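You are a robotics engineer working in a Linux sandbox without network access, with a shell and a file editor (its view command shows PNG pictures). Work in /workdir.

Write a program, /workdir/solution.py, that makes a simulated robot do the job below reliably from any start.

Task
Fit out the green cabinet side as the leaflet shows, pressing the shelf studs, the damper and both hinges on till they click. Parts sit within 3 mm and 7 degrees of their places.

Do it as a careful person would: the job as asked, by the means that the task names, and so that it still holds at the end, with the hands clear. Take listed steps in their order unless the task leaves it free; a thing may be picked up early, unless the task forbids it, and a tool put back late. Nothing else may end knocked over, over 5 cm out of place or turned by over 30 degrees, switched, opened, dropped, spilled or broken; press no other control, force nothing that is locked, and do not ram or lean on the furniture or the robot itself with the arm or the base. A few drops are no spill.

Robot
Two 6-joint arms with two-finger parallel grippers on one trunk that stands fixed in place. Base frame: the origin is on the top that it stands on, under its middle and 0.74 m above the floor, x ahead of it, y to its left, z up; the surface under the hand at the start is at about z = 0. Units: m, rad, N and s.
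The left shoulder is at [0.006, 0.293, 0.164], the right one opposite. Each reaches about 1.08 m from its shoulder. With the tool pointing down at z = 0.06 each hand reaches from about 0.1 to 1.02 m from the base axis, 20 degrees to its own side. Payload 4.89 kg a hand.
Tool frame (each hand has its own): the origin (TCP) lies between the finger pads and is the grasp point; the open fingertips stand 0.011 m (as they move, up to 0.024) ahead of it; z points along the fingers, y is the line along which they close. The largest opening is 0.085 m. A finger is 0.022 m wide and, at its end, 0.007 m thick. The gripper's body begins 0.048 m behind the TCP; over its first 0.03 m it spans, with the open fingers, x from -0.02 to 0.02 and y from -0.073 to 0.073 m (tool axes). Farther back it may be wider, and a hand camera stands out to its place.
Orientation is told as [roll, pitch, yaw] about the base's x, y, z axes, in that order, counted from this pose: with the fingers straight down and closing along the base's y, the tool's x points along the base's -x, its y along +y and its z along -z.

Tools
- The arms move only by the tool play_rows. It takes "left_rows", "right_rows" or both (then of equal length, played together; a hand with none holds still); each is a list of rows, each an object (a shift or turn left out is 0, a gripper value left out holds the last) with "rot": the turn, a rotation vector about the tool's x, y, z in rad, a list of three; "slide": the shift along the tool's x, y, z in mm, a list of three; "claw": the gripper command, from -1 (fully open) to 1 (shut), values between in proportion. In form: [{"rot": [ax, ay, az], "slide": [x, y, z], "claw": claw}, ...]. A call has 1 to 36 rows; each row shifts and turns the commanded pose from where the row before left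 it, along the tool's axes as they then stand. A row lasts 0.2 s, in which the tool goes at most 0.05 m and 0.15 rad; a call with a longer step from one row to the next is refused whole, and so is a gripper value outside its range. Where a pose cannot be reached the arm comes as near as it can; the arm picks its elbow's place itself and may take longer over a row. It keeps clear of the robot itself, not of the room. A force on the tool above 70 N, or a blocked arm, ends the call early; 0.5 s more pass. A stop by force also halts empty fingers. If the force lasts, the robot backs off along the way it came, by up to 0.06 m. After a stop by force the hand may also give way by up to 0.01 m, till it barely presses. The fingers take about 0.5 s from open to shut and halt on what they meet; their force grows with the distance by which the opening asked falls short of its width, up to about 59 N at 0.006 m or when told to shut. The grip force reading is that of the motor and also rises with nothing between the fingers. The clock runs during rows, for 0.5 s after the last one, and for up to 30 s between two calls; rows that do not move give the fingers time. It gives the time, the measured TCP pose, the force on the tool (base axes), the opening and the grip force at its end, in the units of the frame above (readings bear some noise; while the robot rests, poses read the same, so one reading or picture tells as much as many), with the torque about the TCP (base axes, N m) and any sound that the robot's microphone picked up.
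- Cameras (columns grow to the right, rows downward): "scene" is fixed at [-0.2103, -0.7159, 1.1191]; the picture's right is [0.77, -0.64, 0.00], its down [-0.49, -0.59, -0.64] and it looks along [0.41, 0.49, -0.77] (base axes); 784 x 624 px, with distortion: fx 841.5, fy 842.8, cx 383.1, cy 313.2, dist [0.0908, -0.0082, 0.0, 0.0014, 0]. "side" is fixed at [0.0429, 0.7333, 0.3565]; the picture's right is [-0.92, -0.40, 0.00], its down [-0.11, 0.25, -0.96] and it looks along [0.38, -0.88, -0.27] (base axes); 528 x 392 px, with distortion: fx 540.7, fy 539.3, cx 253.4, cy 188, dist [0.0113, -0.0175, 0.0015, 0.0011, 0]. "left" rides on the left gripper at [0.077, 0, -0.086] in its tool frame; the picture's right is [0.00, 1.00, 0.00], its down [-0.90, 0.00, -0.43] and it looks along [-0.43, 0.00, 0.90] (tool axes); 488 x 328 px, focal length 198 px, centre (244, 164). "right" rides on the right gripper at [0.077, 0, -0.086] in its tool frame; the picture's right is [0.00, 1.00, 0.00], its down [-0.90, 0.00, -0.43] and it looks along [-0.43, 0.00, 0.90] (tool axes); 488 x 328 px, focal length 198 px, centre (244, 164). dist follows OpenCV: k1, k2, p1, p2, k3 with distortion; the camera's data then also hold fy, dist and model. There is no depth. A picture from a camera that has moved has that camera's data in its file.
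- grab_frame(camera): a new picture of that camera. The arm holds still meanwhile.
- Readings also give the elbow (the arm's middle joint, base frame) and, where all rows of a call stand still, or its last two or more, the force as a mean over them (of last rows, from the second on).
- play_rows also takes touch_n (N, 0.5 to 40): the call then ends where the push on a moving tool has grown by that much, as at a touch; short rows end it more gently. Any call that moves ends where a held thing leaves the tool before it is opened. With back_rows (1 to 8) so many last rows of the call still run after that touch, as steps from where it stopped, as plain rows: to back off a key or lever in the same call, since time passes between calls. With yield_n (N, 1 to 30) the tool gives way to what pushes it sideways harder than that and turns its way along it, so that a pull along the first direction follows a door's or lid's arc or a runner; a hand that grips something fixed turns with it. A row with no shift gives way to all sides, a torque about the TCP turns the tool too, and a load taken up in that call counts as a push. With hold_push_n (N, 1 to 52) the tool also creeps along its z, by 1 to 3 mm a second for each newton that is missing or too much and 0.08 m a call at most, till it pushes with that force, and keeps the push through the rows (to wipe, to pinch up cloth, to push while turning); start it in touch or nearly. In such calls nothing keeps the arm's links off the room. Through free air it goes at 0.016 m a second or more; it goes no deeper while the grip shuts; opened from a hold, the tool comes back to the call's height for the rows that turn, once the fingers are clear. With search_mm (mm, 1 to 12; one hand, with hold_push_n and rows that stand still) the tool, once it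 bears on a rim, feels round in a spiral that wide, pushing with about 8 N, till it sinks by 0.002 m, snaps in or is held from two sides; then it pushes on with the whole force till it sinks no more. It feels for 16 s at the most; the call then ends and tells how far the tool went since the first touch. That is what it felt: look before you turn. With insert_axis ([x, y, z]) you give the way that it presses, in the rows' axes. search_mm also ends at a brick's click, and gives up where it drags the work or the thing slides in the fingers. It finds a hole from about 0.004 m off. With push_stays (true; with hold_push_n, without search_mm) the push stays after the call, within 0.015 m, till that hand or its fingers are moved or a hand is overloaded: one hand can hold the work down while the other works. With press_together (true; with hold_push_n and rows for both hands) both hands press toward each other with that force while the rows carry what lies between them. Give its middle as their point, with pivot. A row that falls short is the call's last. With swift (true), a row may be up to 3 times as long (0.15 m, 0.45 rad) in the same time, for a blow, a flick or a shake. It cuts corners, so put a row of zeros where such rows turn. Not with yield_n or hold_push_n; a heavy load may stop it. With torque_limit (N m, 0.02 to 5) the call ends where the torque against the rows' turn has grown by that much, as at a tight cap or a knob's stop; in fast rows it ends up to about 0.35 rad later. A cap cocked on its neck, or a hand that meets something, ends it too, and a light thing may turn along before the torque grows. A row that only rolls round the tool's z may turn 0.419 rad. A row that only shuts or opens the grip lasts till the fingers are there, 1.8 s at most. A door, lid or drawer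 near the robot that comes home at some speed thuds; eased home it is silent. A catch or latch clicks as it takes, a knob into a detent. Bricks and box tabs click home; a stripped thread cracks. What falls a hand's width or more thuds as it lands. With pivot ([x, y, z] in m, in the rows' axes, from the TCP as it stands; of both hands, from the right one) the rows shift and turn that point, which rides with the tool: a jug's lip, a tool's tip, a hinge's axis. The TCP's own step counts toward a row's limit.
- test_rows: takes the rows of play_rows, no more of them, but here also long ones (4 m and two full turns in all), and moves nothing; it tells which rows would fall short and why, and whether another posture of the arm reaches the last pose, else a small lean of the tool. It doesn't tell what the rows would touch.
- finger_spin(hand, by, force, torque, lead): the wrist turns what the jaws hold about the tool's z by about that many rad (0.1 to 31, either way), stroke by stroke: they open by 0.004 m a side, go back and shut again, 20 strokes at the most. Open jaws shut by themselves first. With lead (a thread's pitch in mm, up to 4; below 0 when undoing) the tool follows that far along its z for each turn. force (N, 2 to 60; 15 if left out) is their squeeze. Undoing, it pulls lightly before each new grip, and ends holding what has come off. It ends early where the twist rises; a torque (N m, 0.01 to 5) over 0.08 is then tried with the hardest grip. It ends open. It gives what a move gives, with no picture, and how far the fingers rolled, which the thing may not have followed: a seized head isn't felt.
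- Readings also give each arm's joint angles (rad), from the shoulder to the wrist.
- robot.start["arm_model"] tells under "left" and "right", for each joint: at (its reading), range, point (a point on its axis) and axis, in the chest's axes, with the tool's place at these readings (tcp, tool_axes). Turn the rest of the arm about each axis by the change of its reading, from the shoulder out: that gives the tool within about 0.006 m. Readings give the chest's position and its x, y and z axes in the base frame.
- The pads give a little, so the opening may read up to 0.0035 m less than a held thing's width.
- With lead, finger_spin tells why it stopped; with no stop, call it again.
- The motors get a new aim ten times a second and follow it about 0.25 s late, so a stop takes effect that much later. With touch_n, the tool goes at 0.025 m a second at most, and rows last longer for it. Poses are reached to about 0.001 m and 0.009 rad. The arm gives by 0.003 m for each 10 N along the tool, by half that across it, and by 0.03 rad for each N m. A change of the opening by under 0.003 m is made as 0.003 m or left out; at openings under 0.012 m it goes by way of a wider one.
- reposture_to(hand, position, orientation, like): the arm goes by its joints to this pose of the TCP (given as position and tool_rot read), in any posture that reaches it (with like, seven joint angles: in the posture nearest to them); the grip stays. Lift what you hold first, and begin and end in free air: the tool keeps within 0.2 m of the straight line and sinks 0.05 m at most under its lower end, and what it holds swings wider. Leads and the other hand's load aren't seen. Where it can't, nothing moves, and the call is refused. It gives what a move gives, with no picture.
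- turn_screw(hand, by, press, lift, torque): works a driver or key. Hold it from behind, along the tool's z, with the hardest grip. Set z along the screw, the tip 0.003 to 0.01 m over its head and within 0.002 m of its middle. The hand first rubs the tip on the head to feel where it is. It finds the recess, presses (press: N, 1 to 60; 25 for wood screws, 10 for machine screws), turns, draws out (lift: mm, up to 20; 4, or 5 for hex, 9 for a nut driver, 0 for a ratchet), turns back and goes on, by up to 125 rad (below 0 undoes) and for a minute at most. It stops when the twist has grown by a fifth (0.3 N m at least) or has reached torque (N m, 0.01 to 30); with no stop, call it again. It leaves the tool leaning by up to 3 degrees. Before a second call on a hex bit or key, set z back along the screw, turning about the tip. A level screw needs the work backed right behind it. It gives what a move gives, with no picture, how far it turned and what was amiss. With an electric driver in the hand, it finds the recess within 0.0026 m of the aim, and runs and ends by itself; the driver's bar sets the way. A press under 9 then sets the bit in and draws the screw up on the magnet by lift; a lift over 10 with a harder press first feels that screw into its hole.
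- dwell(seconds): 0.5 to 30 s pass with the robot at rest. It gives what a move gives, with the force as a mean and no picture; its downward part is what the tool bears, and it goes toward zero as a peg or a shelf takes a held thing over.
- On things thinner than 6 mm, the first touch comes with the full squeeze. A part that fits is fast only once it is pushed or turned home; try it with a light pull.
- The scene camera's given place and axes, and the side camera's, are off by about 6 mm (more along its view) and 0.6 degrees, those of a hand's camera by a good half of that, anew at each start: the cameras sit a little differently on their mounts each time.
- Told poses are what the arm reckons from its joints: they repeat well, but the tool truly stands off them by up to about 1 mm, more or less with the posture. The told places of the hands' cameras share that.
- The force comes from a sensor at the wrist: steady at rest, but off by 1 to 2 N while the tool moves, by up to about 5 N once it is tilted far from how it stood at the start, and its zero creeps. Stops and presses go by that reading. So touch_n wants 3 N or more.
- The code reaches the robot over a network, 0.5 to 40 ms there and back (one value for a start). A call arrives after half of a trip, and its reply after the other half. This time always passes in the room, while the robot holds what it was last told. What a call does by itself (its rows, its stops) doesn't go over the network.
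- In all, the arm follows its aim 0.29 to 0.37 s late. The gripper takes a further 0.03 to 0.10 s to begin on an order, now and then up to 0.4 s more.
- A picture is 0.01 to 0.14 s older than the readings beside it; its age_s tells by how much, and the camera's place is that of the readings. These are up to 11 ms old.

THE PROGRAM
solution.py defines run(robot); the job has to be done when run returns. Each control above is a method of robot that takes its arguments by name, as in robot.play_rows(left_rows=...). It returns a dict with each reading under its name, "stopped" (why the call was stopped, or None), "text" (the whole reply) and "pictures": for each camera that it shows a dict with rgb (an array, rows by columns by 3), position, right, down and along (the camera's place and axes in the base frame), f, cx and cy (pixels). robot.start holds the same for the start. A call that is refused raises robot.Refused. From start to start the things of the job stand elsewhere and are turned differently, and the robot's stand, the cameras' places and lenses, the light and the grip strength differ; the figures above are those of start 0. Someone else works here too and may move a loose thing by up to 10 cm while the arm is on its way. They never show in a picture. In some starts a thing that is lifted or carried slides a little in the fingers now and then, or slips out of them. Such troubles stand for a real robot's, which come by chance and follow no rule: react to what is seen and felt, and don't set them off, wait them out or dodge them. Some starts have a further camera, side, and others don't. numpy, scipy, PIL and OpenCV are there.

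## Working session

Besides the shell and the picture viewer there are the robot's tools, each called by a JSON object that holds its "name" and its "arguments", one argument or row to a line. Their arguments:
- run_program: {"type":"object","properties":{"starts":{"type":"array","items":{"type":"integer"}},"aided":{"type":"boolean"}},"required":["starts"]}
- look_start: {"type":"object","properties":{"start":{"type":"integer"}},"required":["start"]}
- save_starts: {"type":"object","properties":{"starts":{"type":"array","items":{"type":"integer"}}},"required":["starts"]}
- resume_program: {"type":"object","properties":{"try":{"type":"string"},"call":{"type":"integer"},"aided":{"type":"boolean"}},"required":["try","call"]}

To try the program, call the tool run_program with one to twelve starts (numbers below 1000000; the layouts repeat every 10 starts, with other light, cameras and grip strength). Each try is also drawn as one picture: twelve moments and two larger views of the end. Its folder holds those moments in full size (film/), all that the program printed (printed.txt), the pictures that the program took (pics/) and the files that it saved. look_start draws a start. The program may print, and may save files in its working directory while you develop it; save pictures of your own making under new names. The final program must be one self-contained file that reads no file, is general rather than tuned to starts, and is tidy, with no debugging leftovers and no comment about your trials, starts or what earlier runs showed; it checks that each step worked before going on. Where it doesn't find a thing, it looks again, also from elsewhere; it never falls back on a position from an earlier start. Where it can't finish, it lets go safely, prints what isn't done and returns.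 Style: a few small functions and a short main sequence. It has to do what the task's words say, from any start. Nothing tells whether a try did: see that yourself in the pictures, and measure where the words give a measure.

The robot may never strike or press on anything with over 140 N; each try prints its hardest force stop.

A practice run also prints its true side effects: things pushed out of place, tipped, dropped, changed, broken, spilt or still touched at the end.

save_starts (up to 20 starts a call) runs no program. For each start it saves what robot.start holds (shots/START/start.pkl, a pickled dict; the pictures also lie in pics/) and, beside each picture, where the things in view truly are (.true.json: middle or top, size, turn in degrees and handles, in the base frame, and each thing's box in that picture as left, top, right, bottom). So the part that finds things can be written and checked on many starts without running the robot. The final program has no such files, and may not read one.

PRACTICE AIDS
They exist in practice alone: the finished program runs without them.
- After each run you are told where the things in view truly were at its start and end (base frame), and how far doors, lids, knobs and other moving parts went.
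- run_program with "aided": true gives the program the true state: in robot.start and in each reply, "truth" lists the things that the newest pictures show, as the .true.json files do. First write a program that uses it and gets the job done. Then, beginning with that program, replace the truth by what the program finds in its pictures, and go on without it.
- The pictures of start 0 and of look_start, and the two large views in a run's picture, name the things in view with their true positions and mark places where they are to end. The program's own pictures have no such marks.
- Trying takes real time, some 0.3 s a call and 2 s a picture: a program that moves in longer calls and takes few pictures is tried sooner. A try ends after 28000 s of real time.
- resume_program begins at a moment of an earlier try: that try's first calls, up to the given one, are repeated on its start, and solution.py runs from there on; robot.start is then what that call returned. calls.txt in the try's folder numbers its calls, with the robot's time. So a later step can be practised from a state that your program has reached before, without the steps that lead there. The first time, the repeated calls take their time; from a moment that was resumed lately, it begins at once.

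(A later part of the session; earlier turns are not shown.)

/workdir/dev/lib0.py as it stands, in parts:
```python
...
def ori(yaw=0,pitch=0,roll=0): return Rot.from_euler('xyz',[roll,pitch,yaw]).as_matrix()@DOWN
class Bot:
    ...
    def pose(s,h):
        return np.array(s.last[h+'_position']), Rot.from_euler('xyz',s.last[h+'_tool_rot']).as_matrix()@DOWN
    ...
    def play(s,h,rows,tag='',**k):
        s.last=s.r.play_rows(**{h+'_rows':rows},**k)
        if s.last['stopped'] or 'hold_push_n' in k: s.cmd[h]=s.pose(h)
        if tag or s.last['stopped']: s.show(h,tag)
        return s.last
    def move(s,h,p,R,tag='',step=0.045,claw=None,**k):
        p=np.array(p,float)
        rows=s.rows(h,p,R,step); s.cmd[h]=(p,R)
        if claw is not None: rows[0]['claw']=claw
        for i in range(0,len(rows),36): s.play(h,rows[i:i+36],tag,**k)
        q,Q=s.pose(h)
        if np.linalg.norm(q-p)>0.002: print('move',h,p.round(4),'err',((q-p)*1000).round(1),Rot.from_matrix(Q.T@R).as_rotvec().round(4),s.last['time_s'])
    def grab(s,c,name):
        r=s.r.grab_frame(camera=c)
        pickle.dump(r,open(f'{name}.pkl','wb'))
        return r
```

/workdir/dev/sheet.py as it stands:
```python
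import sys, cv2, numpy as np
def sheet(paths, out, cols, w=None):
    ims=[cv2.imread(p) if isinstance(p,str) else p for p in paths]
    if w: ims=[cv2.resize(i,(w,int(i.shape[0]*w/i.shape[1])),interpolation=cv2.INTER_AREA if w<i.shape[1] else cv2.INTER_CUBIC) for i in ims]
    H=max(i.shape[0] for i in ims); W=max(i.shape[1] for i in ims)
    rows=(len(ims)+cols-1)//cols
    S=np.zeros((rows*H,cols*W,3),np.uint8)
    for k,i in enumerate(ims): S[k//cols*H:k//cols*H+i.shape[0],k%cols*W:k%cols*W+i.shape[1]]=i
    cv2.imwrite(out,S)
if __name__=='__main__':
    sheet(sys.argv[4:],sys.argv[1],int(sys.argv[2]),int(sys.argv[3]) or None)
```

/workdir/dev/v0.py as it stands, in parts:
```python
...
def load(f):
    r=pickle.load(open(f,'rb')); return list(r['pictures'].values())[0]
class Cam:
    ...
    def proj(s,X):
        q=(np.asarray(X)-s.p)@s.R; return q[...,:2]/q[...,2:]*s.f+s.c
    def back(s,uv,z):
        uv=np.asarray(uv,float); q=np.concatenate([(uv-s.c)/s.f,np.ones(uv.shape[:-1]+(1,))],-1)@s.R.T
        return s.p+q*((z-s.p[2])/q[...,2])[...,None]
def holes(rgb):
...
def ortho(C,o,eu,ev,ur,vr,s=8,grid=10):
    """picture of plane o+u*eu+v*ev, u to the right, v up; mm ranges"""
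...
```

View /workdir/view/a.png

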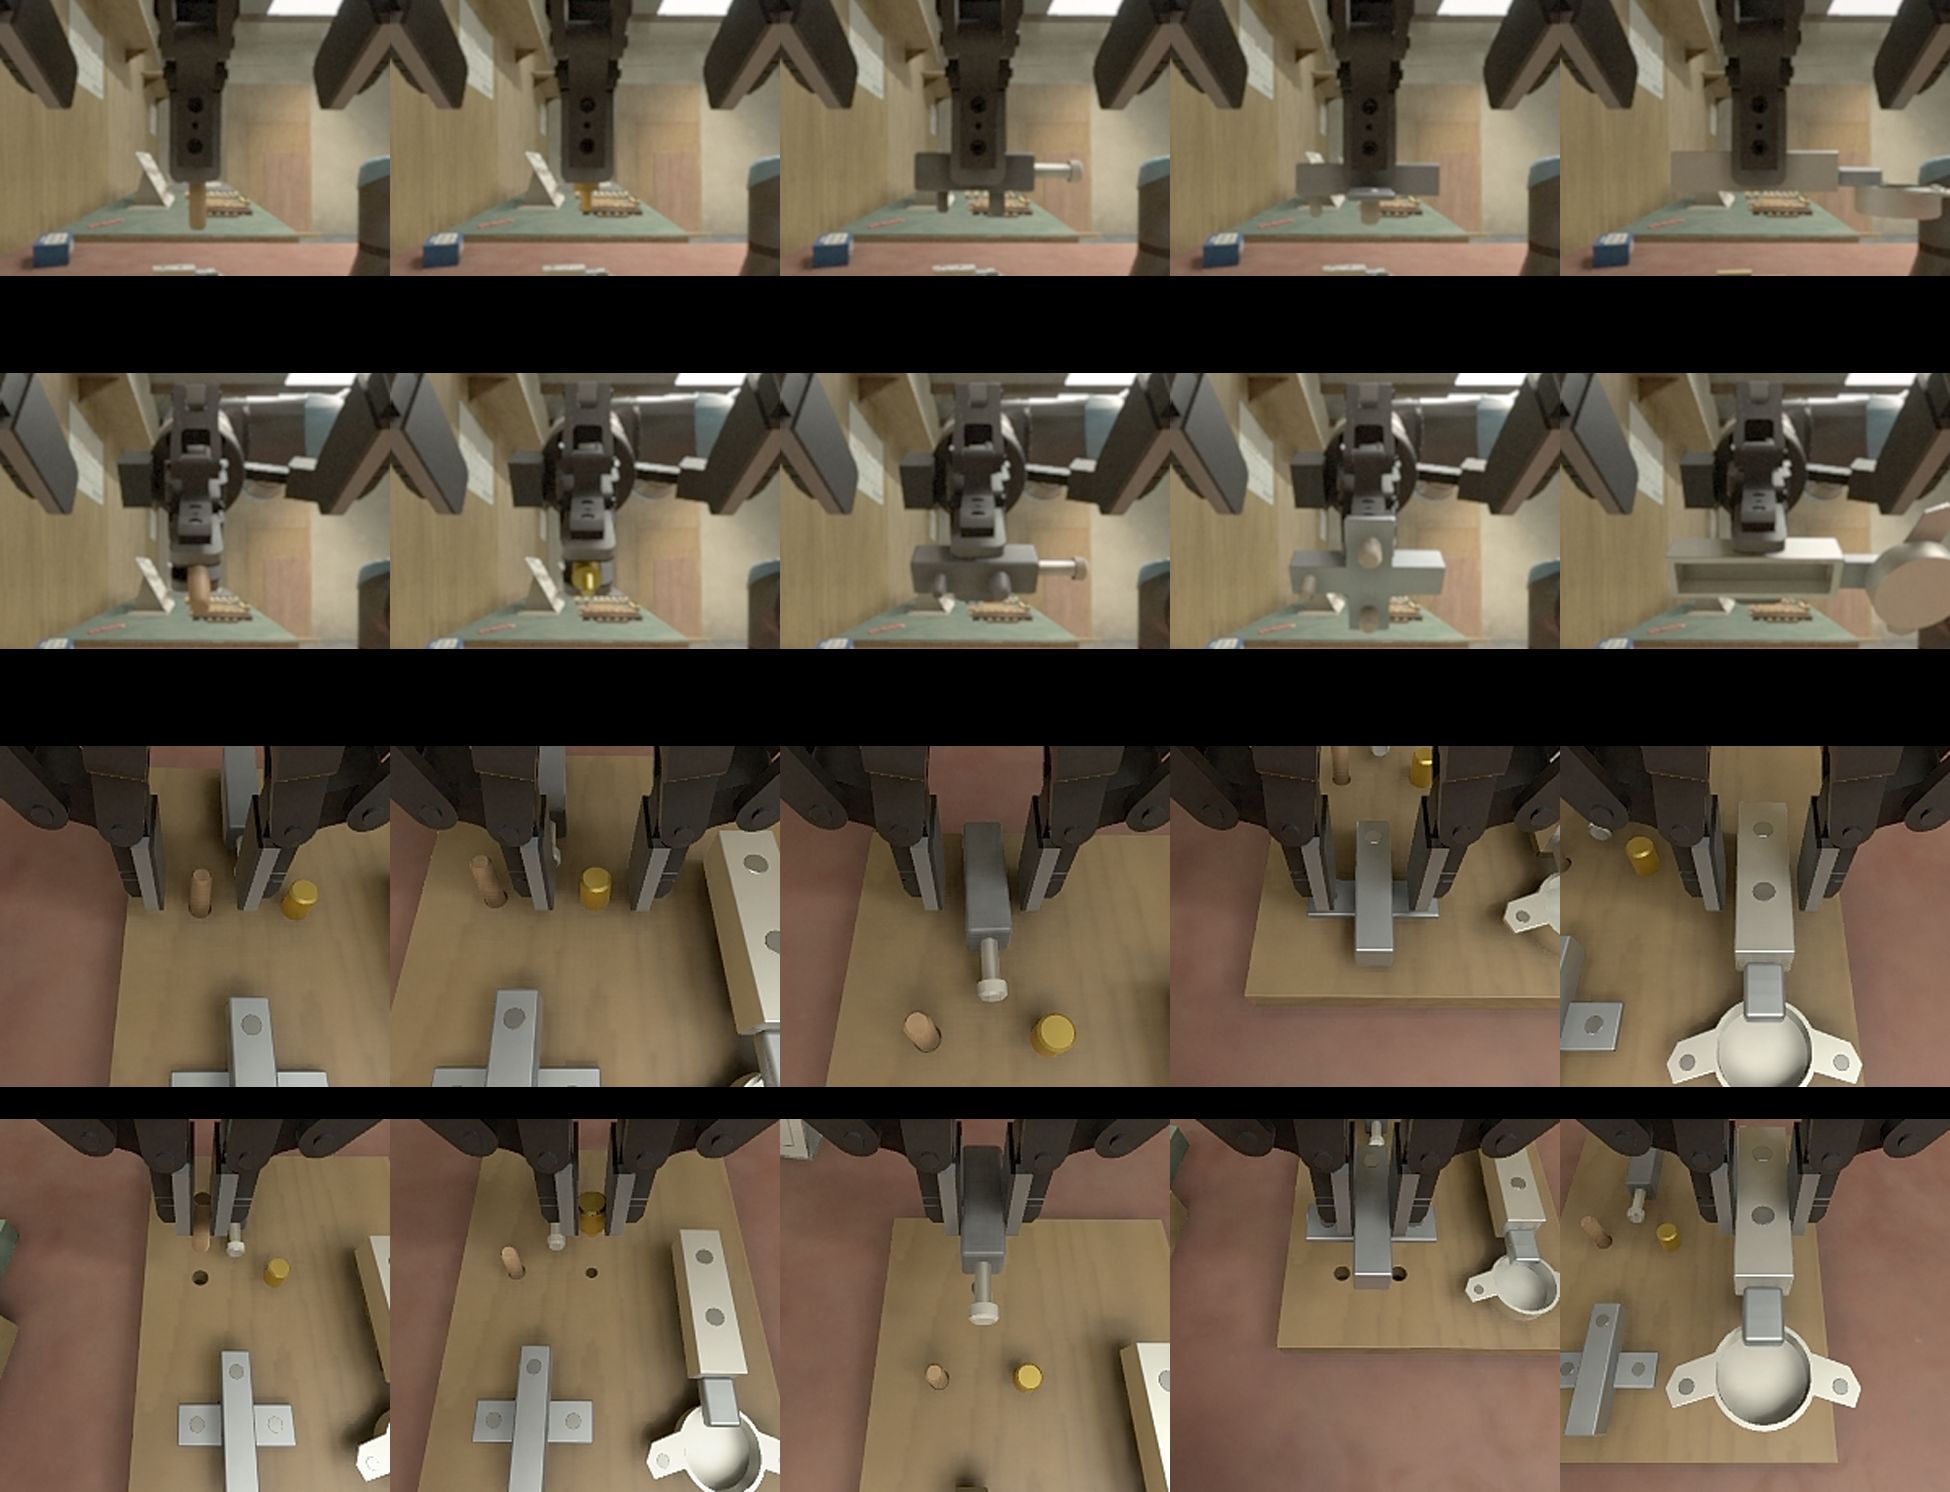

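```bash
cd /workdir/dev; cat > m3.py <<'E'
from v0 import *
H=np.array([(0,148),(0,-148),(0,52),(-112,52),(-128,-30),(-104,-30),(-120,121),(-120,89),(-96,105),(-120,-121),(-120,-89),(-96,-105)])/1000
X=np.c_[H+[0.4066,-0.0801],np.full(12,0.0182)]
P=[load(f'../runs/003_start0/{n}.pkl') for n in ('panel_high','panel_mid','panel_l','panel_r','board_l')]
obs=[]
for k,p in enumerate(P):
    h=holes(p['rgb'])
    for y,uv in zip(Cam(p).back(h[:,:2],0.018),h):
        d=np.linalg.norm(X-y,axis=1)
        if d.min()<0.01: obs.append((k,d.argmin(),uv))
r=least_squares(lambda v:np.concatenate([Cam(P[k],v).proj(X[j])-uv[:2] for k,j,uv in obs]),np.zeros(6)); print(r.x,r.fun.std()); dl=r.x; np.save('d_left0.npy',dl)
ims=[]
for n in ['dowel','stud','damper','plate','hinge']:
    p=load(f'../runs/005_start0/{n}_side.pkl'); p['rgb']=(255*(p['rgb']/255.)**0.6).astype(np.uint8)
    ims.append(ortho(Cam(p,dl),np.array([0.369,-0.08,0.2345]),np.array([-1.,0,0]),np.array([0,0,1.]),(-45,85) if n=='hinge' else (-45,60),(-45,5),7,5 if 0 else 10))
d=np.load('d_right0.npy')
a=np.radians(6.6); ex=np.array([np.cos(a),np.sin(a),0]); ey=np.array([-ex[1],ex[0],0]); ez=np.array([0,0,1.])
ims.append(ortho(Cam(load('../runs/004_start0/brd02.pkl'),d),np.array([0.382,-0.474,0.028]),ex,ey,(-68,60),(-35,35),7))
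sheet(ims,'../view/a.png',2)
E
python3 m3.py; grep stopped ../runs/005_start0/printed.txt
```

```text
[-0.0013 -0.0006  0.0068 -0.0023  0.0015 -0.0026] 0.16762466767986675
back 29.2 [0.4171, -0.3728, 0.0496] [0.002, -0.002, 0.112] F [1.3, 0.0, 1.8] M [0.0, 0.17, 0.02] w 0.0081 58.7 ["stopped in row 5 (right hand): the force on the tool changed by as much as was asked; the commanded pose now lies on the row's line, as far along as the tool got"]
```

View /workdir/view/a.png

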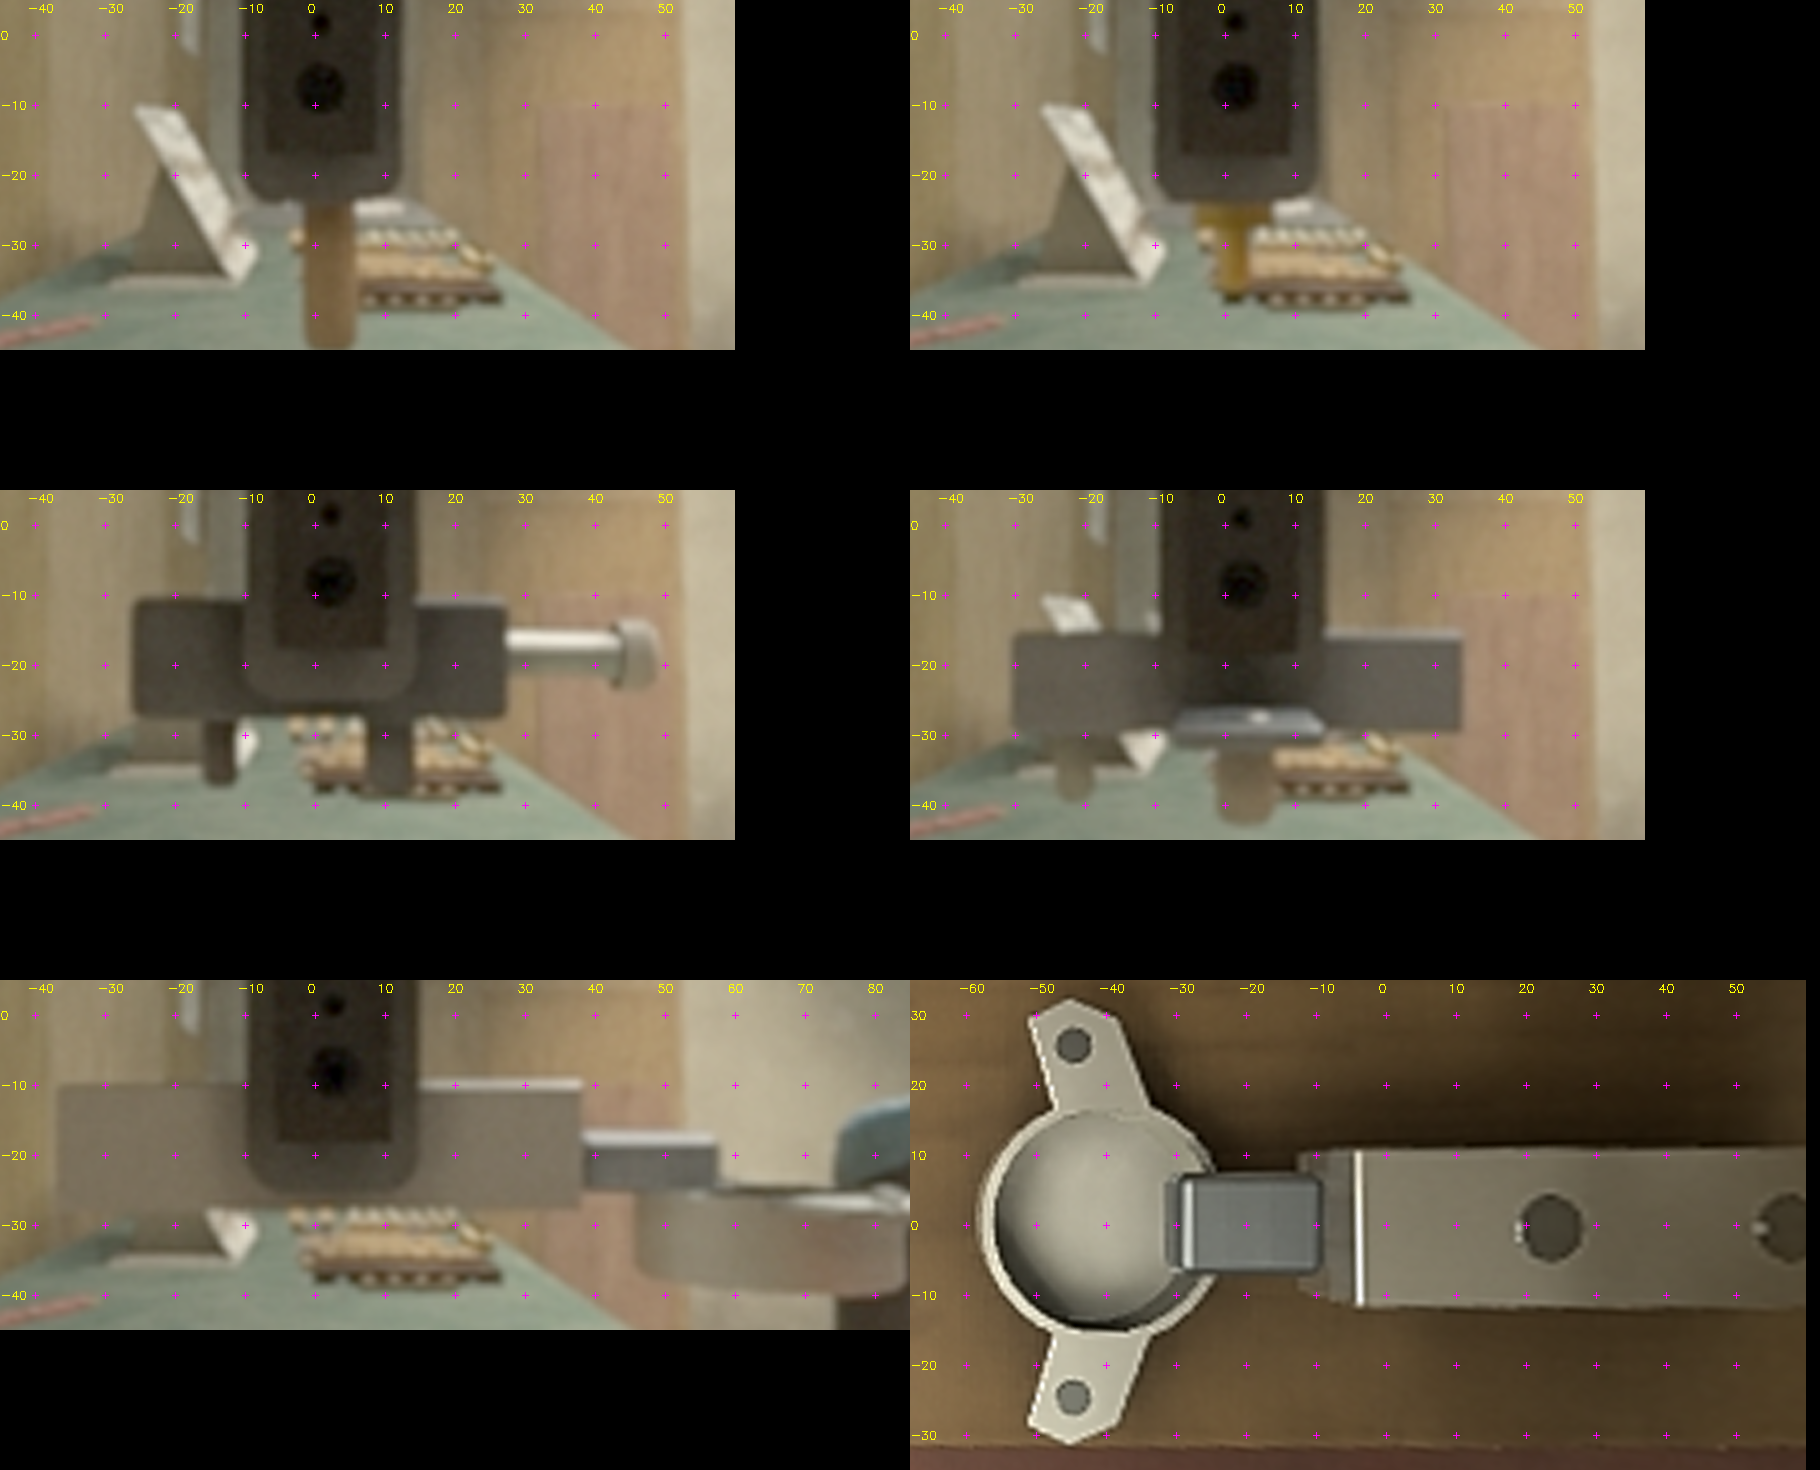

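```bash
cd /workdir; python3 - <<'E'
import json,pickle,numpy as np
for s in range(10):
    T={}
    for ss in (s,s+10):
        d=pickle.load(open(f'shots/{ss}/start.pkl','rb'))
        for c in d['pictures']:
            for t in json.load(open(f'shots/{ss}/pics/000_{c}.true.json'))['things']:
                T[(t['centre'][1]>0,t['name'])]=t
    B={True:d['arm_model']['left']['point'][0],False:d['arm_model']['right']['point'][0]}
    print(s,B)
    for side in (True,False):
        print('   ','L' if side else 'R',T[side,'hinge plate']['yaw'],[(n.split()[1],t['centre'][:2],round(float(np.hypot(t['centre'][0]-B[side][0],t['centre'][1]-B[side][1])),3)) for (sd,n),t in sorted(T.items()) if sd==side and n.split()[-1] in('dowel','stud','plate','hinge','damper')])
E
cat dev/lib0.py > solution.py; cat >> solution.py <<'E'
def run(robot):
    b=Bot(robot)
    T=robot.start['truth']
    b.move('left',[0.40,0.35,0.35],ori())
    b.move('right',[0.37,-0.4,0.2],ori())
    def test(h,p,R):
        p=np.array(p); p0,R0=b.cmd[h]
        rows=[dict(rot=Rot.from_matrix(R0.T@R).as_rotvec().tolist(),slide=(R0.T@(p+[0,0,0.08]-p0)*1000).tolist()),dict(slide=[0,0,80])]
        r=robot.test_rows(**{h+'_rows':rows})
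        return {k:v for k,v in r.items() if k not in('truth','pictures','text')}
    for h in ('right','left'):
      for t in T:
        if t['centre'][1]<0 and t['name'].split()[-1] in('dowel','plate','hinge','damper'):
            for dy in (0,1.57,-1.57,3.0):
                print(h,t['name'],dy,test(h,t['centre'][:2]+[0.045],ori(np.radians(t['yaw']+90)+dy)))
      if h=='right':
        b.move('right',[0.35,-0.7,0.3],ori(),'r')
        b.move('right',[0.0,-0.8,0.3],ori(-1),'r')
        b.move('right',[-0.2,-0.7,0.3],ori(-1.5),'r');print(b.last['text'])
        b.grab('scene','s1')
        b.move('left',[0.30,-0.25,0.2],ori(),'l');print(b.last['text'])
        b.grab('scene','s2')
E
```

```text
0 {True: [0.06, 0.42, 0.0], False: [0.06, -0.42, 0.0]}
    L -62.0 [('dowel', [0.431, 0.203], 0.43), ('hinge', [0.345, 0.266], 0.324), ('plate', [0.357, 0.182], 0.381), ('stud', [0.411, 0.24], 0.394)]
    R -84.0 [('dowel', [0.417, -0.373], 0.36), ('hinge', [0.382, -0.474], 0.326), ('damper', [0.466, -0.388], 0.407), ('plate', [0.344, -0.398], 0.285), ('stud', [0.421, -0.415], 0.361)]
1 {True: [0.06, 0.42, 0.0], False: [0.06, -0.42, 0.0]}
    L -83.0 [('dowel', [0.301, 0.223], 0.311), ('hinge', [0.243, 0.312], 0.212), ('plate', [0.225, 0.229], 0.252), ('stud', [0.296, 0.264], 0.283)]
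    R -86.0 [('dowel', [0.248, -0.318], 0.214), ('hinge', [0.209, -0.417], 0.149), ('damper', [0.297, -0.335], 0.252), ('plate', [0.174, -0.339], 0.14), ('stud', [0.251, -0.36], 0.2)]
2 {True: [0.06, 0.42, 0.0], False: [0.06, -0.42, 0.0]}
    L -91.0 [('dowel', [0.243, 0.175], 0.306), ('hinge', [0.2, 0.272], 0.204), ('plate', [0.169, 0.192], 0.253), ('stud', [0.244, 0.217], 0.274)]
    R -87.0 [('dowel', [0.336, -0.368], 0.281), ('hinge', [0.294, -0.466], 0.238), ('damper', [0.384, -0.386], 0.326), ('plate', [0.262, -0.388], 0.205), ('stud', [0.338, -0.41], 0.278)]
3 {True: [0.06, 0.42, 0.0], False: [0.06, -0.42, 0.0]}
    L -85.0 [('dowel', [0.245, 0.189], 0.296), ('hinge', [0.191, 0.281], 0.191), ('plate', [0.169, 0.199], 0.246), ('stud', [0.242, 0.231], 0.262)]
    R -87.0 [('dowel', [0.352, -0.312], 0.311), ('hinge', [0.311, -0.41], 0.251), ('damper', [0.4, -0.329], 0.352), ('plate', [0.278, -0.332], 0.235), ('stud', [0.354, -0.354], 0.301)]
4 {True: [0.06, 0.42, 0.0], False: [0.06, -0.42, 0.0]}
    L -61.0 [('dowel', [0.433, 0.25], 0.41), ('hinge', [0.347, 0.312], 0.307), ('plate', [0.36, 0.228], 0.356), ('stud', [0.413, 0.287], 0.377)]
    R -74.0 [('dowel', [0.334, -0.33], 0.288), ('hinge', [0.317, -0.435], 0.257), ('damper', [0.386, -0.336], 0.337), ('plate', [0.267, -0.366], 0.214), ('stud', [0.346, -0.37], 0.29)]
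5 {True: [0.06, 0.42, 0.0], False: [0.06, -0.42, 0.0]}
    L -57.0 [('dowel', [0.218, 0.176], 0.291), ('hinge', [0.128, 0.232], 0.2), ('plate', [0.146, 0.149], 0.284), ('stud', [0.196, 0.212], 0.249)]
    R -73.0 [('dowel', [0.329, -0.386], 0.271), ('hinge', [0.313, -0.492], 0.263), ('damper', [0.38, -0.392], 0.321), ('plate', [0.262, -0.423], 0.202), ('stud', [0.341, -0.427], 0.281)]
6 {True: [0.06, 0.42, 0.0], False: [0.06, -0.42, 0.0]}
    L -112.0 [('dowel', [0.18, 0.15], 0.295), ('hinge', [0.172, 0.256], 0.199), ('plate', [0.116, 0.192], 0.235), ('stud', [0.195, 0.189], 0.268)]
    R -71.0 [('dowel', [0.366, -0.317], 0.323), ('hinge', [0.355, -0.422], 0.295), ('damper', [0.418, -0.32], 0.372), ('plate', [0.301, -0.357], 0.249), ('stud', [0.38, -0.356], 0.326)]
7 {True: [0.06, 0.42, 0.0], False: [0.06, -0.42, 0.0]}
    L -107.0 [('dowel', [0.248, 0.189], 0.298), ('hinge', [0.232, 0.295], 0.213), ('plate', [0.181, 0.226], 0.229), ('stud', [0.26, 0.229], 0.277)]
    R -92.0 [('dowel', [0.34, -0.342], 0.291), ('hinge', [0.292, -0.437], 0.233), ('damper', [0.387, -0.363], 0.332), ('plate', [0.265, -0.356], 0.215), ('stud', [0.339, -0.384], 0.281)]
8 {True: [0.06, 0.42, 0.0], False: [0.06, -0.42, 0.0]}
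    L -90.0 [('dowel', [0.286, 0.217], 0.304), ('hinge', [0.24, 0.313], 0.209), ('plate', [0.211, 0.233], 0.24), ('stud', [0.286, 0.259], 0.277)]
    R -86.0 [('dowel', [0.383, -0.381], 0.325), ('hinge', [0.344, -0.48], 0.29), ('damper', [0.432, -0.398], 0.373), ('plate', [0.309, -0.402], 0.25), ('stud', [0.386, -0.423], 0.326)]
9 {True: [0.06, 0.42, 0.0], False: [0.06, -0.42, 0.0]}
    L -110.0 [('dowel', [0.433, 0.204], 0.431), ('hinge', [0.423, 0.31], 0.379), ('plate', [0.368, 0.245], 0.354), ('stud', [0.447, 0.244], 0.425)]
    R -65.0 [('dowel', [0.321, -0.334], 0.275), ('hinge', [0.319, -0.44], 0.26), ('damper', [0.372, -0.332], 0.324), ('plate', [0.259, -0.38], 0.203), ('stud', [0.338, -0.372], 0.282)]
```

{"name": "run_program", "arguments": {
  "starts": [11],
  "aided": true
}}

```text
start 11: the program ran to its end; ended at 16 s after 40 calls; force stops 0; side effects: none; picture: runs/006_start11/film.png
truly, at the start (base frame, m): hinge plate middle [0.225, 0.229, 0.018], turned -83.0 degrees; beech dowel middle [0.301, 0.223, 0.022], turned -83.0 degrees; hinge plate middle [0.174, -0.339, 0.018], turned -86.0 degrees; beech dowel middle [0.248, -0.318, 0.022], turned -86.0 degrees; cabinet hinge middle [0.243, 0.312, 0.03], turned -83.0 degrees; shelf stud middle [0.296, 0.264, 0.019], turned -83.0 degrees; cabinet hinge middle [0.209, -0.417, 0.03], turned -86.0 degrees; shelf stud middle [0.251, -0.36, 0.019], turned -86.0 degrees; door damper middle [0.297, -0.335, 0.02], turned -86.0 degrees; leaflet middle [0.628, -0.017, 0.133], turned -84.0 degrees; screw box middle [0.68, -0.64, 0.024], turned -73.0 degrees
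truly, at the end (base frame, m): hinge plate middle [0.225, 0.229, 0.018], turned -83.0 degrees; beech dowel middle [0.301, 0.223, 0.022], turned -83.0 degrees; hinge plate middle [0.174, -0.339, 0.018], turned -86.0 degrees; beech dowel middle [0.248, -0.318, 0.022], turned -86.0 degrees; cabinet hinge middle [0.243, 0.312, 0.03], turned -83.0 degrees; cabinet hinge middle [0.209, -0.417, 0.03], turned -86.0 degrees; shelf stud middle [0.251, -0.36, 0.019], turned -86.0 degrees; door damper middle [0.297, -0.335, 0.02], turned -86.0 degrees; fittings board middle [0.24, -0.369, 0.018], turned -86.0 degrees; leaflet middle [0.628, -0.017, 0.133], turned -84.0 degrees
 posture reaches the last pose from here; it does with the tool turned by [-0.262, -0.017, 0.0] rad about the base axes)'}
left hinge plate 1.57 {'stopped': None, 'left hand would fall short': 'row 2 (row 2: the arm would meet the other arm; short by 0.077 m and 0.017 rad; no clear posture reaches the last pose from here)'}
left hinge plate -1.57 {'stopped': None, 'left hand would fall short': 'row 1, 2 (row 1: the arm would meet the other arm; short by 0.005 m and 0.052 rad; no clear posture reaches the last pose from here)'}
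left hinge plate 3.0 {'stopped': None, 'left hand would fall short': 'row 1, 2 (row 1: joint 6 at its end (1 is at the shoulder); short by 0.066 m and 1.187 rad; another posture of the arm reaches the last pose)'}
left beech dowel 0 {'stopped': None, 'every row is in reach': ''}
left beech dowel 1.57 {'stopped': None, 'every row is in reach': ''}
left beech dowel -1.57 {'stopped': None, 'every row is in reach': ''}
left beech dowel 3.0 {'stopped': None, 'left hand would fall short': 'row 1, 2 (row 1: joint 6 at its end (1 is at the shoulder); short by 0.042 m and 1.117 rad; another posture of the arm reaches the last pose)'}
left cabinet hinge 0 {'stopped': None, 'left hand would fall short': 'row 1, 2 (row 1: the arm would meet the other arm; short by 0.031 m and 0.017 rad; no clear posture reaches the last pose from here; it does with the tool turned by [-0.401, 0.349, 0.0] rad about the base axes)'}
left cabinet hinge 1.57 {'stopped': None, 'left hand would fall short': 'row 1, 2 (row 1: the arm would meet the other arm; short by 0.035 m and 0.279 rad; no clear posture reaches the last pose from here)'}
left cabinet hinge -1.57 {'stopped': None, 'left hand would fall short': 'row 1, 2 (row 1: the arm would meet the other arm; short by 0.026 m and 0.192 rad; no clear posture reaches the last pose from here)'}
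left cabinet hinge 3.0 {'stopped': None, 'left hand would fall short': 'row 1, 2 (row 1: joint 6 at its end (1 is at the shoulder); short by 0.078 m and 1.187 rad; another posture of the arm reaches the last pose)'}
left door damper 0 {'stopped': None, 'every row is in reach': ''}
left door damper 1.57 {'stopped': None, 'every row is in reach': ''}
left door damper -1.57 {'stopped': None, 'every row is in reach': ''}
left door damper 3.0 {'stopped': None, 'left hand would fall short': 'row 1, 2 (row 1: joint 6 at its end (1 is at the shoulder); short by 0.04 m and 1.082 rad; another posture of the arm reaches the last pose)'}
```

```bash
cd /workdir; grep -v "^left_\|^right_\|^chest" runs/006_start11/printed.txt | sed "s/{'stopped': None,//; s/hand would fall short//" | head -27 | cut -c1-260; grep joint runs/006_start11/printed.txt | grep angles; ls runs/006_start11/pics; python3 dev/sheet.py view/a.png 3 650 runs/006_start11/pics/*_scene.png
```

```text
right hinge plate 0  'right ': "row 1, 2 (row 1: the arm would meet the robot's body; short by 0.06 m and 0.017 rad; no clear posture reaches the last pose from here)"}
right hinge plate 1.57  'right ': "row 1, 2 (row 1: the arm would meet the robot's body; short by 0.095 m and 0.716 rad; no clear posture reaches the last pose from here)"}
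right hinge plate -1.57  'right ': "row 1, 2 (row 1: the arm would meet the robot's body; short by 0.061 m and 0.419 rad; no clear posture reaches the last pose from here)"}
right hinge plate 3.0  'right ': "row 1, 2 (row 1: the arm would meet the robot's body; short by 0.055 m and 0.768 rad; no clear posture reaches the last pose from here; it does with the tool turned by [-0.524, 0.035, 0.0] rad about the base axes)"}
right beech dowel 0  'right ': "row 2 (row 2: the arm would meet the robot's body; short by 0.069 m and 0.0 rad; no clear posture reaches the last pose from here; it does with the tool turned by [-0.262, -0.017, 0.0] rad about the base axes)"}
right beech dowel 1.57  'right ': "row 2 (row 2: the arm would meet the robot's body; short by 0.016 m and 0.0 rad; no clear posture reaches the last pose from here; it does with the tool turned by [-0.175, -0.192, 0.0] rad about the base axes)"}
right beech dowel -1.57  'right ': "row 2 (row 2: the arm would meet the robot's body; short by 0.016 m and 0.0 rad; no clear posture reaches the last pose from here; it does with the tool turned by [-0.017, 0.262, 0.0] rad about the base axes)"}
right beech dowel 3.0  'right ': 'row 1, 2 (row 1: joint 6 at its end (1 is at the shoulder); short by 0.01 m and 0.192 rad; no clear posture reaches the last pose from here; it does with the tool turned by [-0.192, -0.175, 0.0] rad about the base axes)'}
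right cabinet hinge 0  'right ': "row 1, 2 (row 1: the arm would meet the robot's body; short by 0.056 m and 0.017 rad; no clear posture reaches the last pose from here; it does with the tool turned by [-0.401, 0.349, 0.0] rad about the base axes)"}
right cabinet hinge 1.57  'right ': "row 1, 2 (row 1: the arm would meet the robot's body; short by 0.065 m and 0.611 rad; no clear posture reaches the last pose from here)"}
right cabinet hinge -1.57  'right ': "row 1, 2 (row 1: the arm would meet the robot's body; short by 0.056 m and 0.471 rad; no clear posture reaches the last pose from here)"}
right cabinet hinge 3.0  'right ': "row 1, 2 (row 1: the arm would meet the robot's body; short by 0.056 m and 0.96 rad; no clear posture reaches the last pose from here; it does with the tool turned by [-0.524, 0.035, 0.0] rad about the base axes)"}
right door damper 0  'every row is in reach': ''}
right door damper 1.57  'every row is in reach': ''}
right door damper -1.57  'every row is in reach': ''}
right door damper 3.0  'right ': 'row 1, 2 (row 1: joint 6 at its end (1 is at the shoulder); short by 0.009 m and 0.227 rad; another posture of the arm reaches the last pose)'}
r 7.3 [0.3499, -0.7005, 0.3007] [0.003, 0.0, 0.0] F [-0.2, -0.8, -0.1] M [0.11, 0.0, -0.01] w 0.0853 0.0 []
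r 9.9 [-0.0003, -0.8002, 0.3006] [-0.004, -0.002, -1.004] F [0.7, -0.4, 0.2] M [0.07, 0.13, -0.01] w 0.0853 0.0 []
r 11.6 [-0.2002, -0.6996, 0.3006] [0.0, 0.0, -1.503] F [-0.2, -0.9, 0.2] M [0.17, 0.0, 0.0] w 0.0853 0.1 []
time_s: 11.6
right joints allow a turn about the tool's z of: [4.189, -1.745]
l 15.2 [0.3008, -0.2505, 0.2002] [0.002, 0.0, 0.0] F [-0.1, 0.7, 0.0] M [-0.09, 0.01, 0.01] w 0.0853 0.1 []
time_s: 15.2
left joints allow a turn about the tool's z of: [4.014, -1.92]
left hinge plate 0  'left ': 'row 2 (row 2: the arm would meet the other arm; short by 0.068 m and 0.0 rad; no clear posture reaches the last pose from here; it does with the tool turned by [-0.262, -0.017, 0.0] rad about the base axes)'}
left hinge plate 1.57  'left ': 'row 2 (row 2: the arm would meet the other arm; short by 0.077 m and 0.017 rad; no clear posture reaches the last pose from here)'}
left hinge plate -1.57  'left ': 'row 1, 2 (row 1: the arm would meet the other arm; short by 0.005 m and 0.052 rad; no clear posture reaches the last pose from here)'}
left_joint angles: [-0.192, -0.41, 0.0, 1.881, 1.473, 1.571, -0.192]
right_joint angles: [-2.679, -0.319, 0.0, 1.953, 1.634, 1.571, -1.176]
left_joint angles: [1.037, 0.538, 0.0, 1.255, 1.792, 1.573, 1.037]
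right_joint angles: [-2.676, -0.319, 0.0, 1.955, 1.635, 1.574, -1.173]
000_left.json
000_left.png
000_right.json
000_right.png
000_scene.json
000_scene.png
000_side.json
000_side.png
024_scene.json
024_scene.png
026_scene.json
026_scene.png
```

View /workdir/view/a.png

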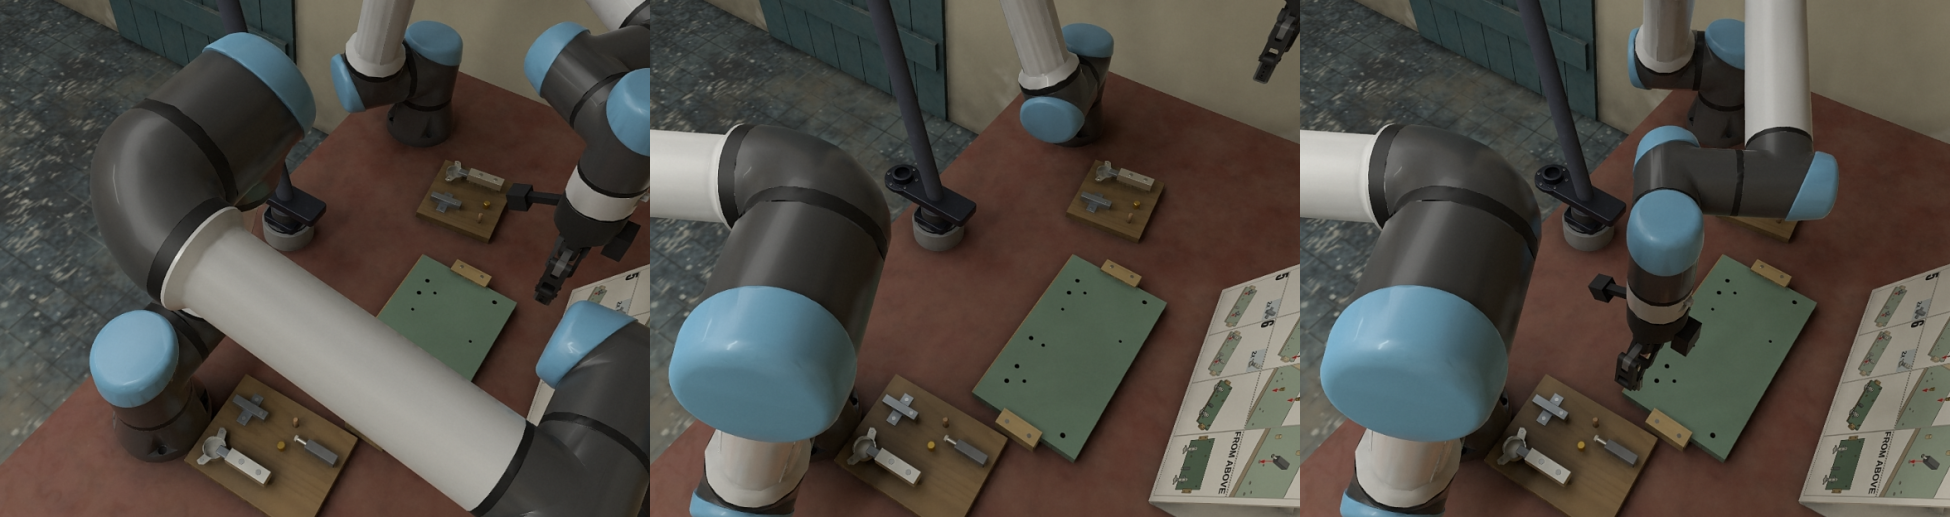

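```bash
cd /workdir; cat dev/lib0.py > solution.py; cat >> solution.py <<'E'
def settle(b,h,p,R):
    p=np.array(p)
    for i in range(4):
        q,Q=b.pose(h)
        if np.linalg.norm((q-p)[:2])<0.0004: break
        b.play(h,[dict(slide=(Q.T@(p-q)*1000).tolist(),rot=Rot.from_matrix(Q.T@R).as_rotvec().tolist())])
    b.cmd[h]=(p,R); print('settled',i,((b.pose(h)[0]-p)*1000).round(1))
def run(robot):
    b=Bot(robot); h='right'
    b.move('left',[0.37,0.45,0.33],ori())
    yaw=np.radians(6.6); ex=np.array([np.cos(yaw),np.sin(yaw),0]); R=ori(yaw)
    O=np.array([0.4066,-0.0801,0.002])
    for name,p,t,depth,claw in [('dowel',[0.4165,-0.373,0.049],(0,-148,-0),0.012,0.62),('stud',[0.4213,-0.415,0.044],(-112,52,0),0.009,0.5),('damper',np.array([0.4657,-0.3875,0.044])+ex*0.013,(-116,-30,0),0.010,0.35),('plate',[0.3435,-0.3978,0.046],(-120,-105,0),0.010,0.4),('hinge',np.array([0.3815,-0.474,0.054])+ex*0.023,(-120,-105,-6),0.010,0.3)]:
        print('=====',name)
        p=np.array(p)
        b.move(h,p+[0,0,0.04],R,claw=claw); settle(b,h,p+[0,0,0.04],R)
        b.move(h,p,R,'down',step=0.02); settle(b,h,p,R)
        b.play(h,[dict(claw=1)],'shut')
        b.move(h,p+[0,0,0.05],R,'lift',step=0.01)
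        q=O+np.array(t)/1000+[0,0,p[2]]
        print('goal',q)
        b.move(h,q+[0,0,0.05],ori()); b.grab(h,name+'_hover')
        b.move(h,q+[0,0,depth+0.003],ori()); settle(b,h,q+[0,0,depth+0.003],ori()); b.grab(h,name+'_near')
        b.move(h,q,ori(),'touch',step=0.002,touch_n=6)
        for f in (10,20,30,40,50):
            b.play(h,[{}]*4,f'push{f}',hold_push_n=f)
        b.play(h,[dict(claw=claw)],'open')
        b.move(h,q+[0,0,0.05],ori(),'up'); r=b.grab(h,name+'_done')
        print([(t['centre'],t['foot_top_z'],t['yaw'],t['tilt']) for t in r['truth'] if t['name'].endswith(name)])
E
```

```text
(no output)
```

{"name": "run_program", "arguments": {
  "starts": [0],
  "aided": true
}}

```text
start 0: the program ran to its end; ended at 136 s after 125 calls; force stops 0; side effects: none; picture: runs/007_start0/film.png
truly, at the start (base frame, m): hinge plate middle [0.357, 0.182, 0.018], turned -62.0 degrees; beech dowel middle [0.431, 0.203, 0.022], turned -62.0 degrees; hinge plate middle [0.344, -0.398, 0.018], turned -83.0 degrees; beech dowel middle [0.417, -0.373, 0.022], turned -83.0 degrees; cabinet hinge middle [0.345, 0.266, 0.03], turned -62.0 degrees; shelf stud middle [0.411, 0.24, 0.019], turned -62.0 degrees; cabinet hinge middle [0.382, -0.474, 0.03], turned -83.0 degrees; shelf stud middle [0.421, -0.415, 0.019], turned -83.0 degrees; door damper middle [0.466, -0.388, 0.02], turned -83.0 degrees; leaflet middle [0.659, -0.049, 0.133], turned -92.0 degrees; fittings board middle [0.41, -0.424, 0.018], turned -83.0 degrees; fittings board middle [0.369, 0.227, 0.018], turned -62.0 degrees
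truly, at the end (base frame, m): hinge plate middle [0.357, 0.182, 0.018], turned -62.0 degrees; beech dowel middle [0.431, 0.203, 0.022], turned -62.0 degrees; hinge plate middle [0.288, -0.185, 0.02], turned -90.0 degrees; beech dowel middle [0.408, -0.228, 0.024], turned -91.0 degrees; cabinet hinge middle [0.345, 0.266, 0.03], turned -62.0 degrees; shelf stud middle [0.411, 0.24, 0.019], turned -62.0 degrees; cabinet hinge middle [0.265, -0.185, 0.026], turned -90.0 degrees; shelf stud middle [0.295, -0.028, 0.021], turned -90.0 degrees; door damper middle [0.279, -0.11, 0.022], turned -90.0 degrees; fittings board middle [0.41, -0.424, 0.018], turned -83.0 degrees; leaflet middle [0.659, -0.049, 0.133], turned -92.0 degrees; fittings board middle [0.369, 0.227, 0.018], turned -62.0 degrees
045] [0.0, -0.003, 0.002] F [-7.3, -1.6, 37.1] M [-0.03, 0.0, -0.01] w 0.0139 58.9 []
push50 105.3 [0.2882, -0.1851, 0.0449] [-0.002, -0.005, 0.0] F [-8.0, -5.1, 48.8] M [-0.11, 0.16, 0.02] w 0.0139 58.5 []
open 107.5 [0.2881, -0.1852, 0.0448] [-0.002, -0.005, 0.0] F [1.1, 0.3, 0.7] M [-0.03, 0.16, 0.01] w 0.0257 0.0 []
up 108.5 [0.2858, -0.1862, 0.0823] [0.005, 0.0, 0.0] F [0.7, 0.4, -0.4] M [-0.05, 0.1, 0.0] w 0.0257 0.2 []
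move right [ 0.2866 -0.1851  0.098 ] err [ -0.8  -1.1 -15.7] [0.005 0.    0.   ] 108.5
[([0.357, 0.182, 0.018], [0.006, 0.03], -62.0, 0), ([0.288, -0.185, 0.02], [0.008, 0.032], -90.0, 0)]
===== hinge
move right [ 0.4043 -0.4714  0.094 ] err [ -2.6  -1.1 -18.6] [ 0.009  -0.009  -0.0042] 110.6
settled 3 [-0.4  0.2  0.9]
down 114.8 [0.4041, -0.4714, 0.0545] [-0.002, 0.002, 0.112] F [0.2, 0.5, 1.4] M [-0.06, 0.03, 0.0] w 0.0295 0.1 []
settled 0 [-0.2 -0.   0.5]
shut 115.9 [0.4041, -0.4714, 0.0544] [-0.002, 0.002, 0.121] F [0.0, -0.3, 1.0] M [0.03, 0.0, 0.02] w 0.0201 59.4 []
lift 117.7 [0.404, -0.4711, 0.1041] [-0.002, 0.002, 0.121] F [0.2, 0.1, -0.7] M [-0.01, 0.04, 0.0] w 0.0201 59.1 []
goal [ 0.2866 -0.1851  0.05  ]
settled 3 [ 0.4  0.5 -0.7]
touch 125.9 [0.2873, -0.1853, 0.0518] [-0.002, 0.0, 0.002] F [0.1, 0.7, 2.7] M [-0.14, 0.05, 0.01] w 0.0201 58.8 ["stopped in row 7 (right hand): the force on the tool changed by as much as was asked; the commanded pose now lies on the row's line, as far along as the tool got"]
push10 127.3 [0.2876, -0.1852, 0.0517] [-0.002, 0.0, 0.002] F [-2.5, -0.4, 11.6] M [-0.16, 0.14, -0.01] w 0.0201 59.2 []
push20 128.7 [0.2877, -0.1848, 0.0514] [-0.003, 0.0, 0.004] F [-3.1, -1.0, 21.7] M [-0.16, 0.14, 0.01] w 0.0201 58.9 []
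push30 130.2 [0.2873, -0.1851, 0.0506] [-0.003, 0.0, 0.002] F [-5.6, -2.3, 28.8] M [-0.2, 0.29, 0.01] w 0.0201 58.4 ['heard: snap']
push40 131.6 [0.2873, -0.1851, 0.0505] [-0.002, 0.0, 0.002] F [-8.9, -3.7, 40.8] M [-0.2, 0.28, 0.0] w 0.0201 58.5 []
push50 133.0 [0.2879, -0.185, 0.0478] [-0.001, -0.007, 0.002] F [-5.7, -3.8, 46.4] M [-0.24, 0.21, -0.01] w 0.0201 58.9 []
open 134.5 [0.2877, -0.1851, 0.0477] [-0.001, -0.007, 0.002] F [0.2, 0.7, 0.8] M [-0.09, 0.04, 0.0] w 0.0301 0.0 []
up 135.5 [0.2856, -0.1855, 0.0848] [-0.002, 0.005, 0.001] F [-0.3, 0.8, -0.2] M [-0.1, -0.04, 0.0] w 0.0301 0.1 []
move right [ 0.2866 -0.1851  0.1   ] err [ -1.   -0.4 -15.2] [-0.002 -0.005  0.001] 135.5
[([0.345, 0.266, 0.03], [0.016, 0.043], -62.0, 0), ([0.265, -0.185, 0.026], [0.012, 0.039], -90.0, 0)]
```

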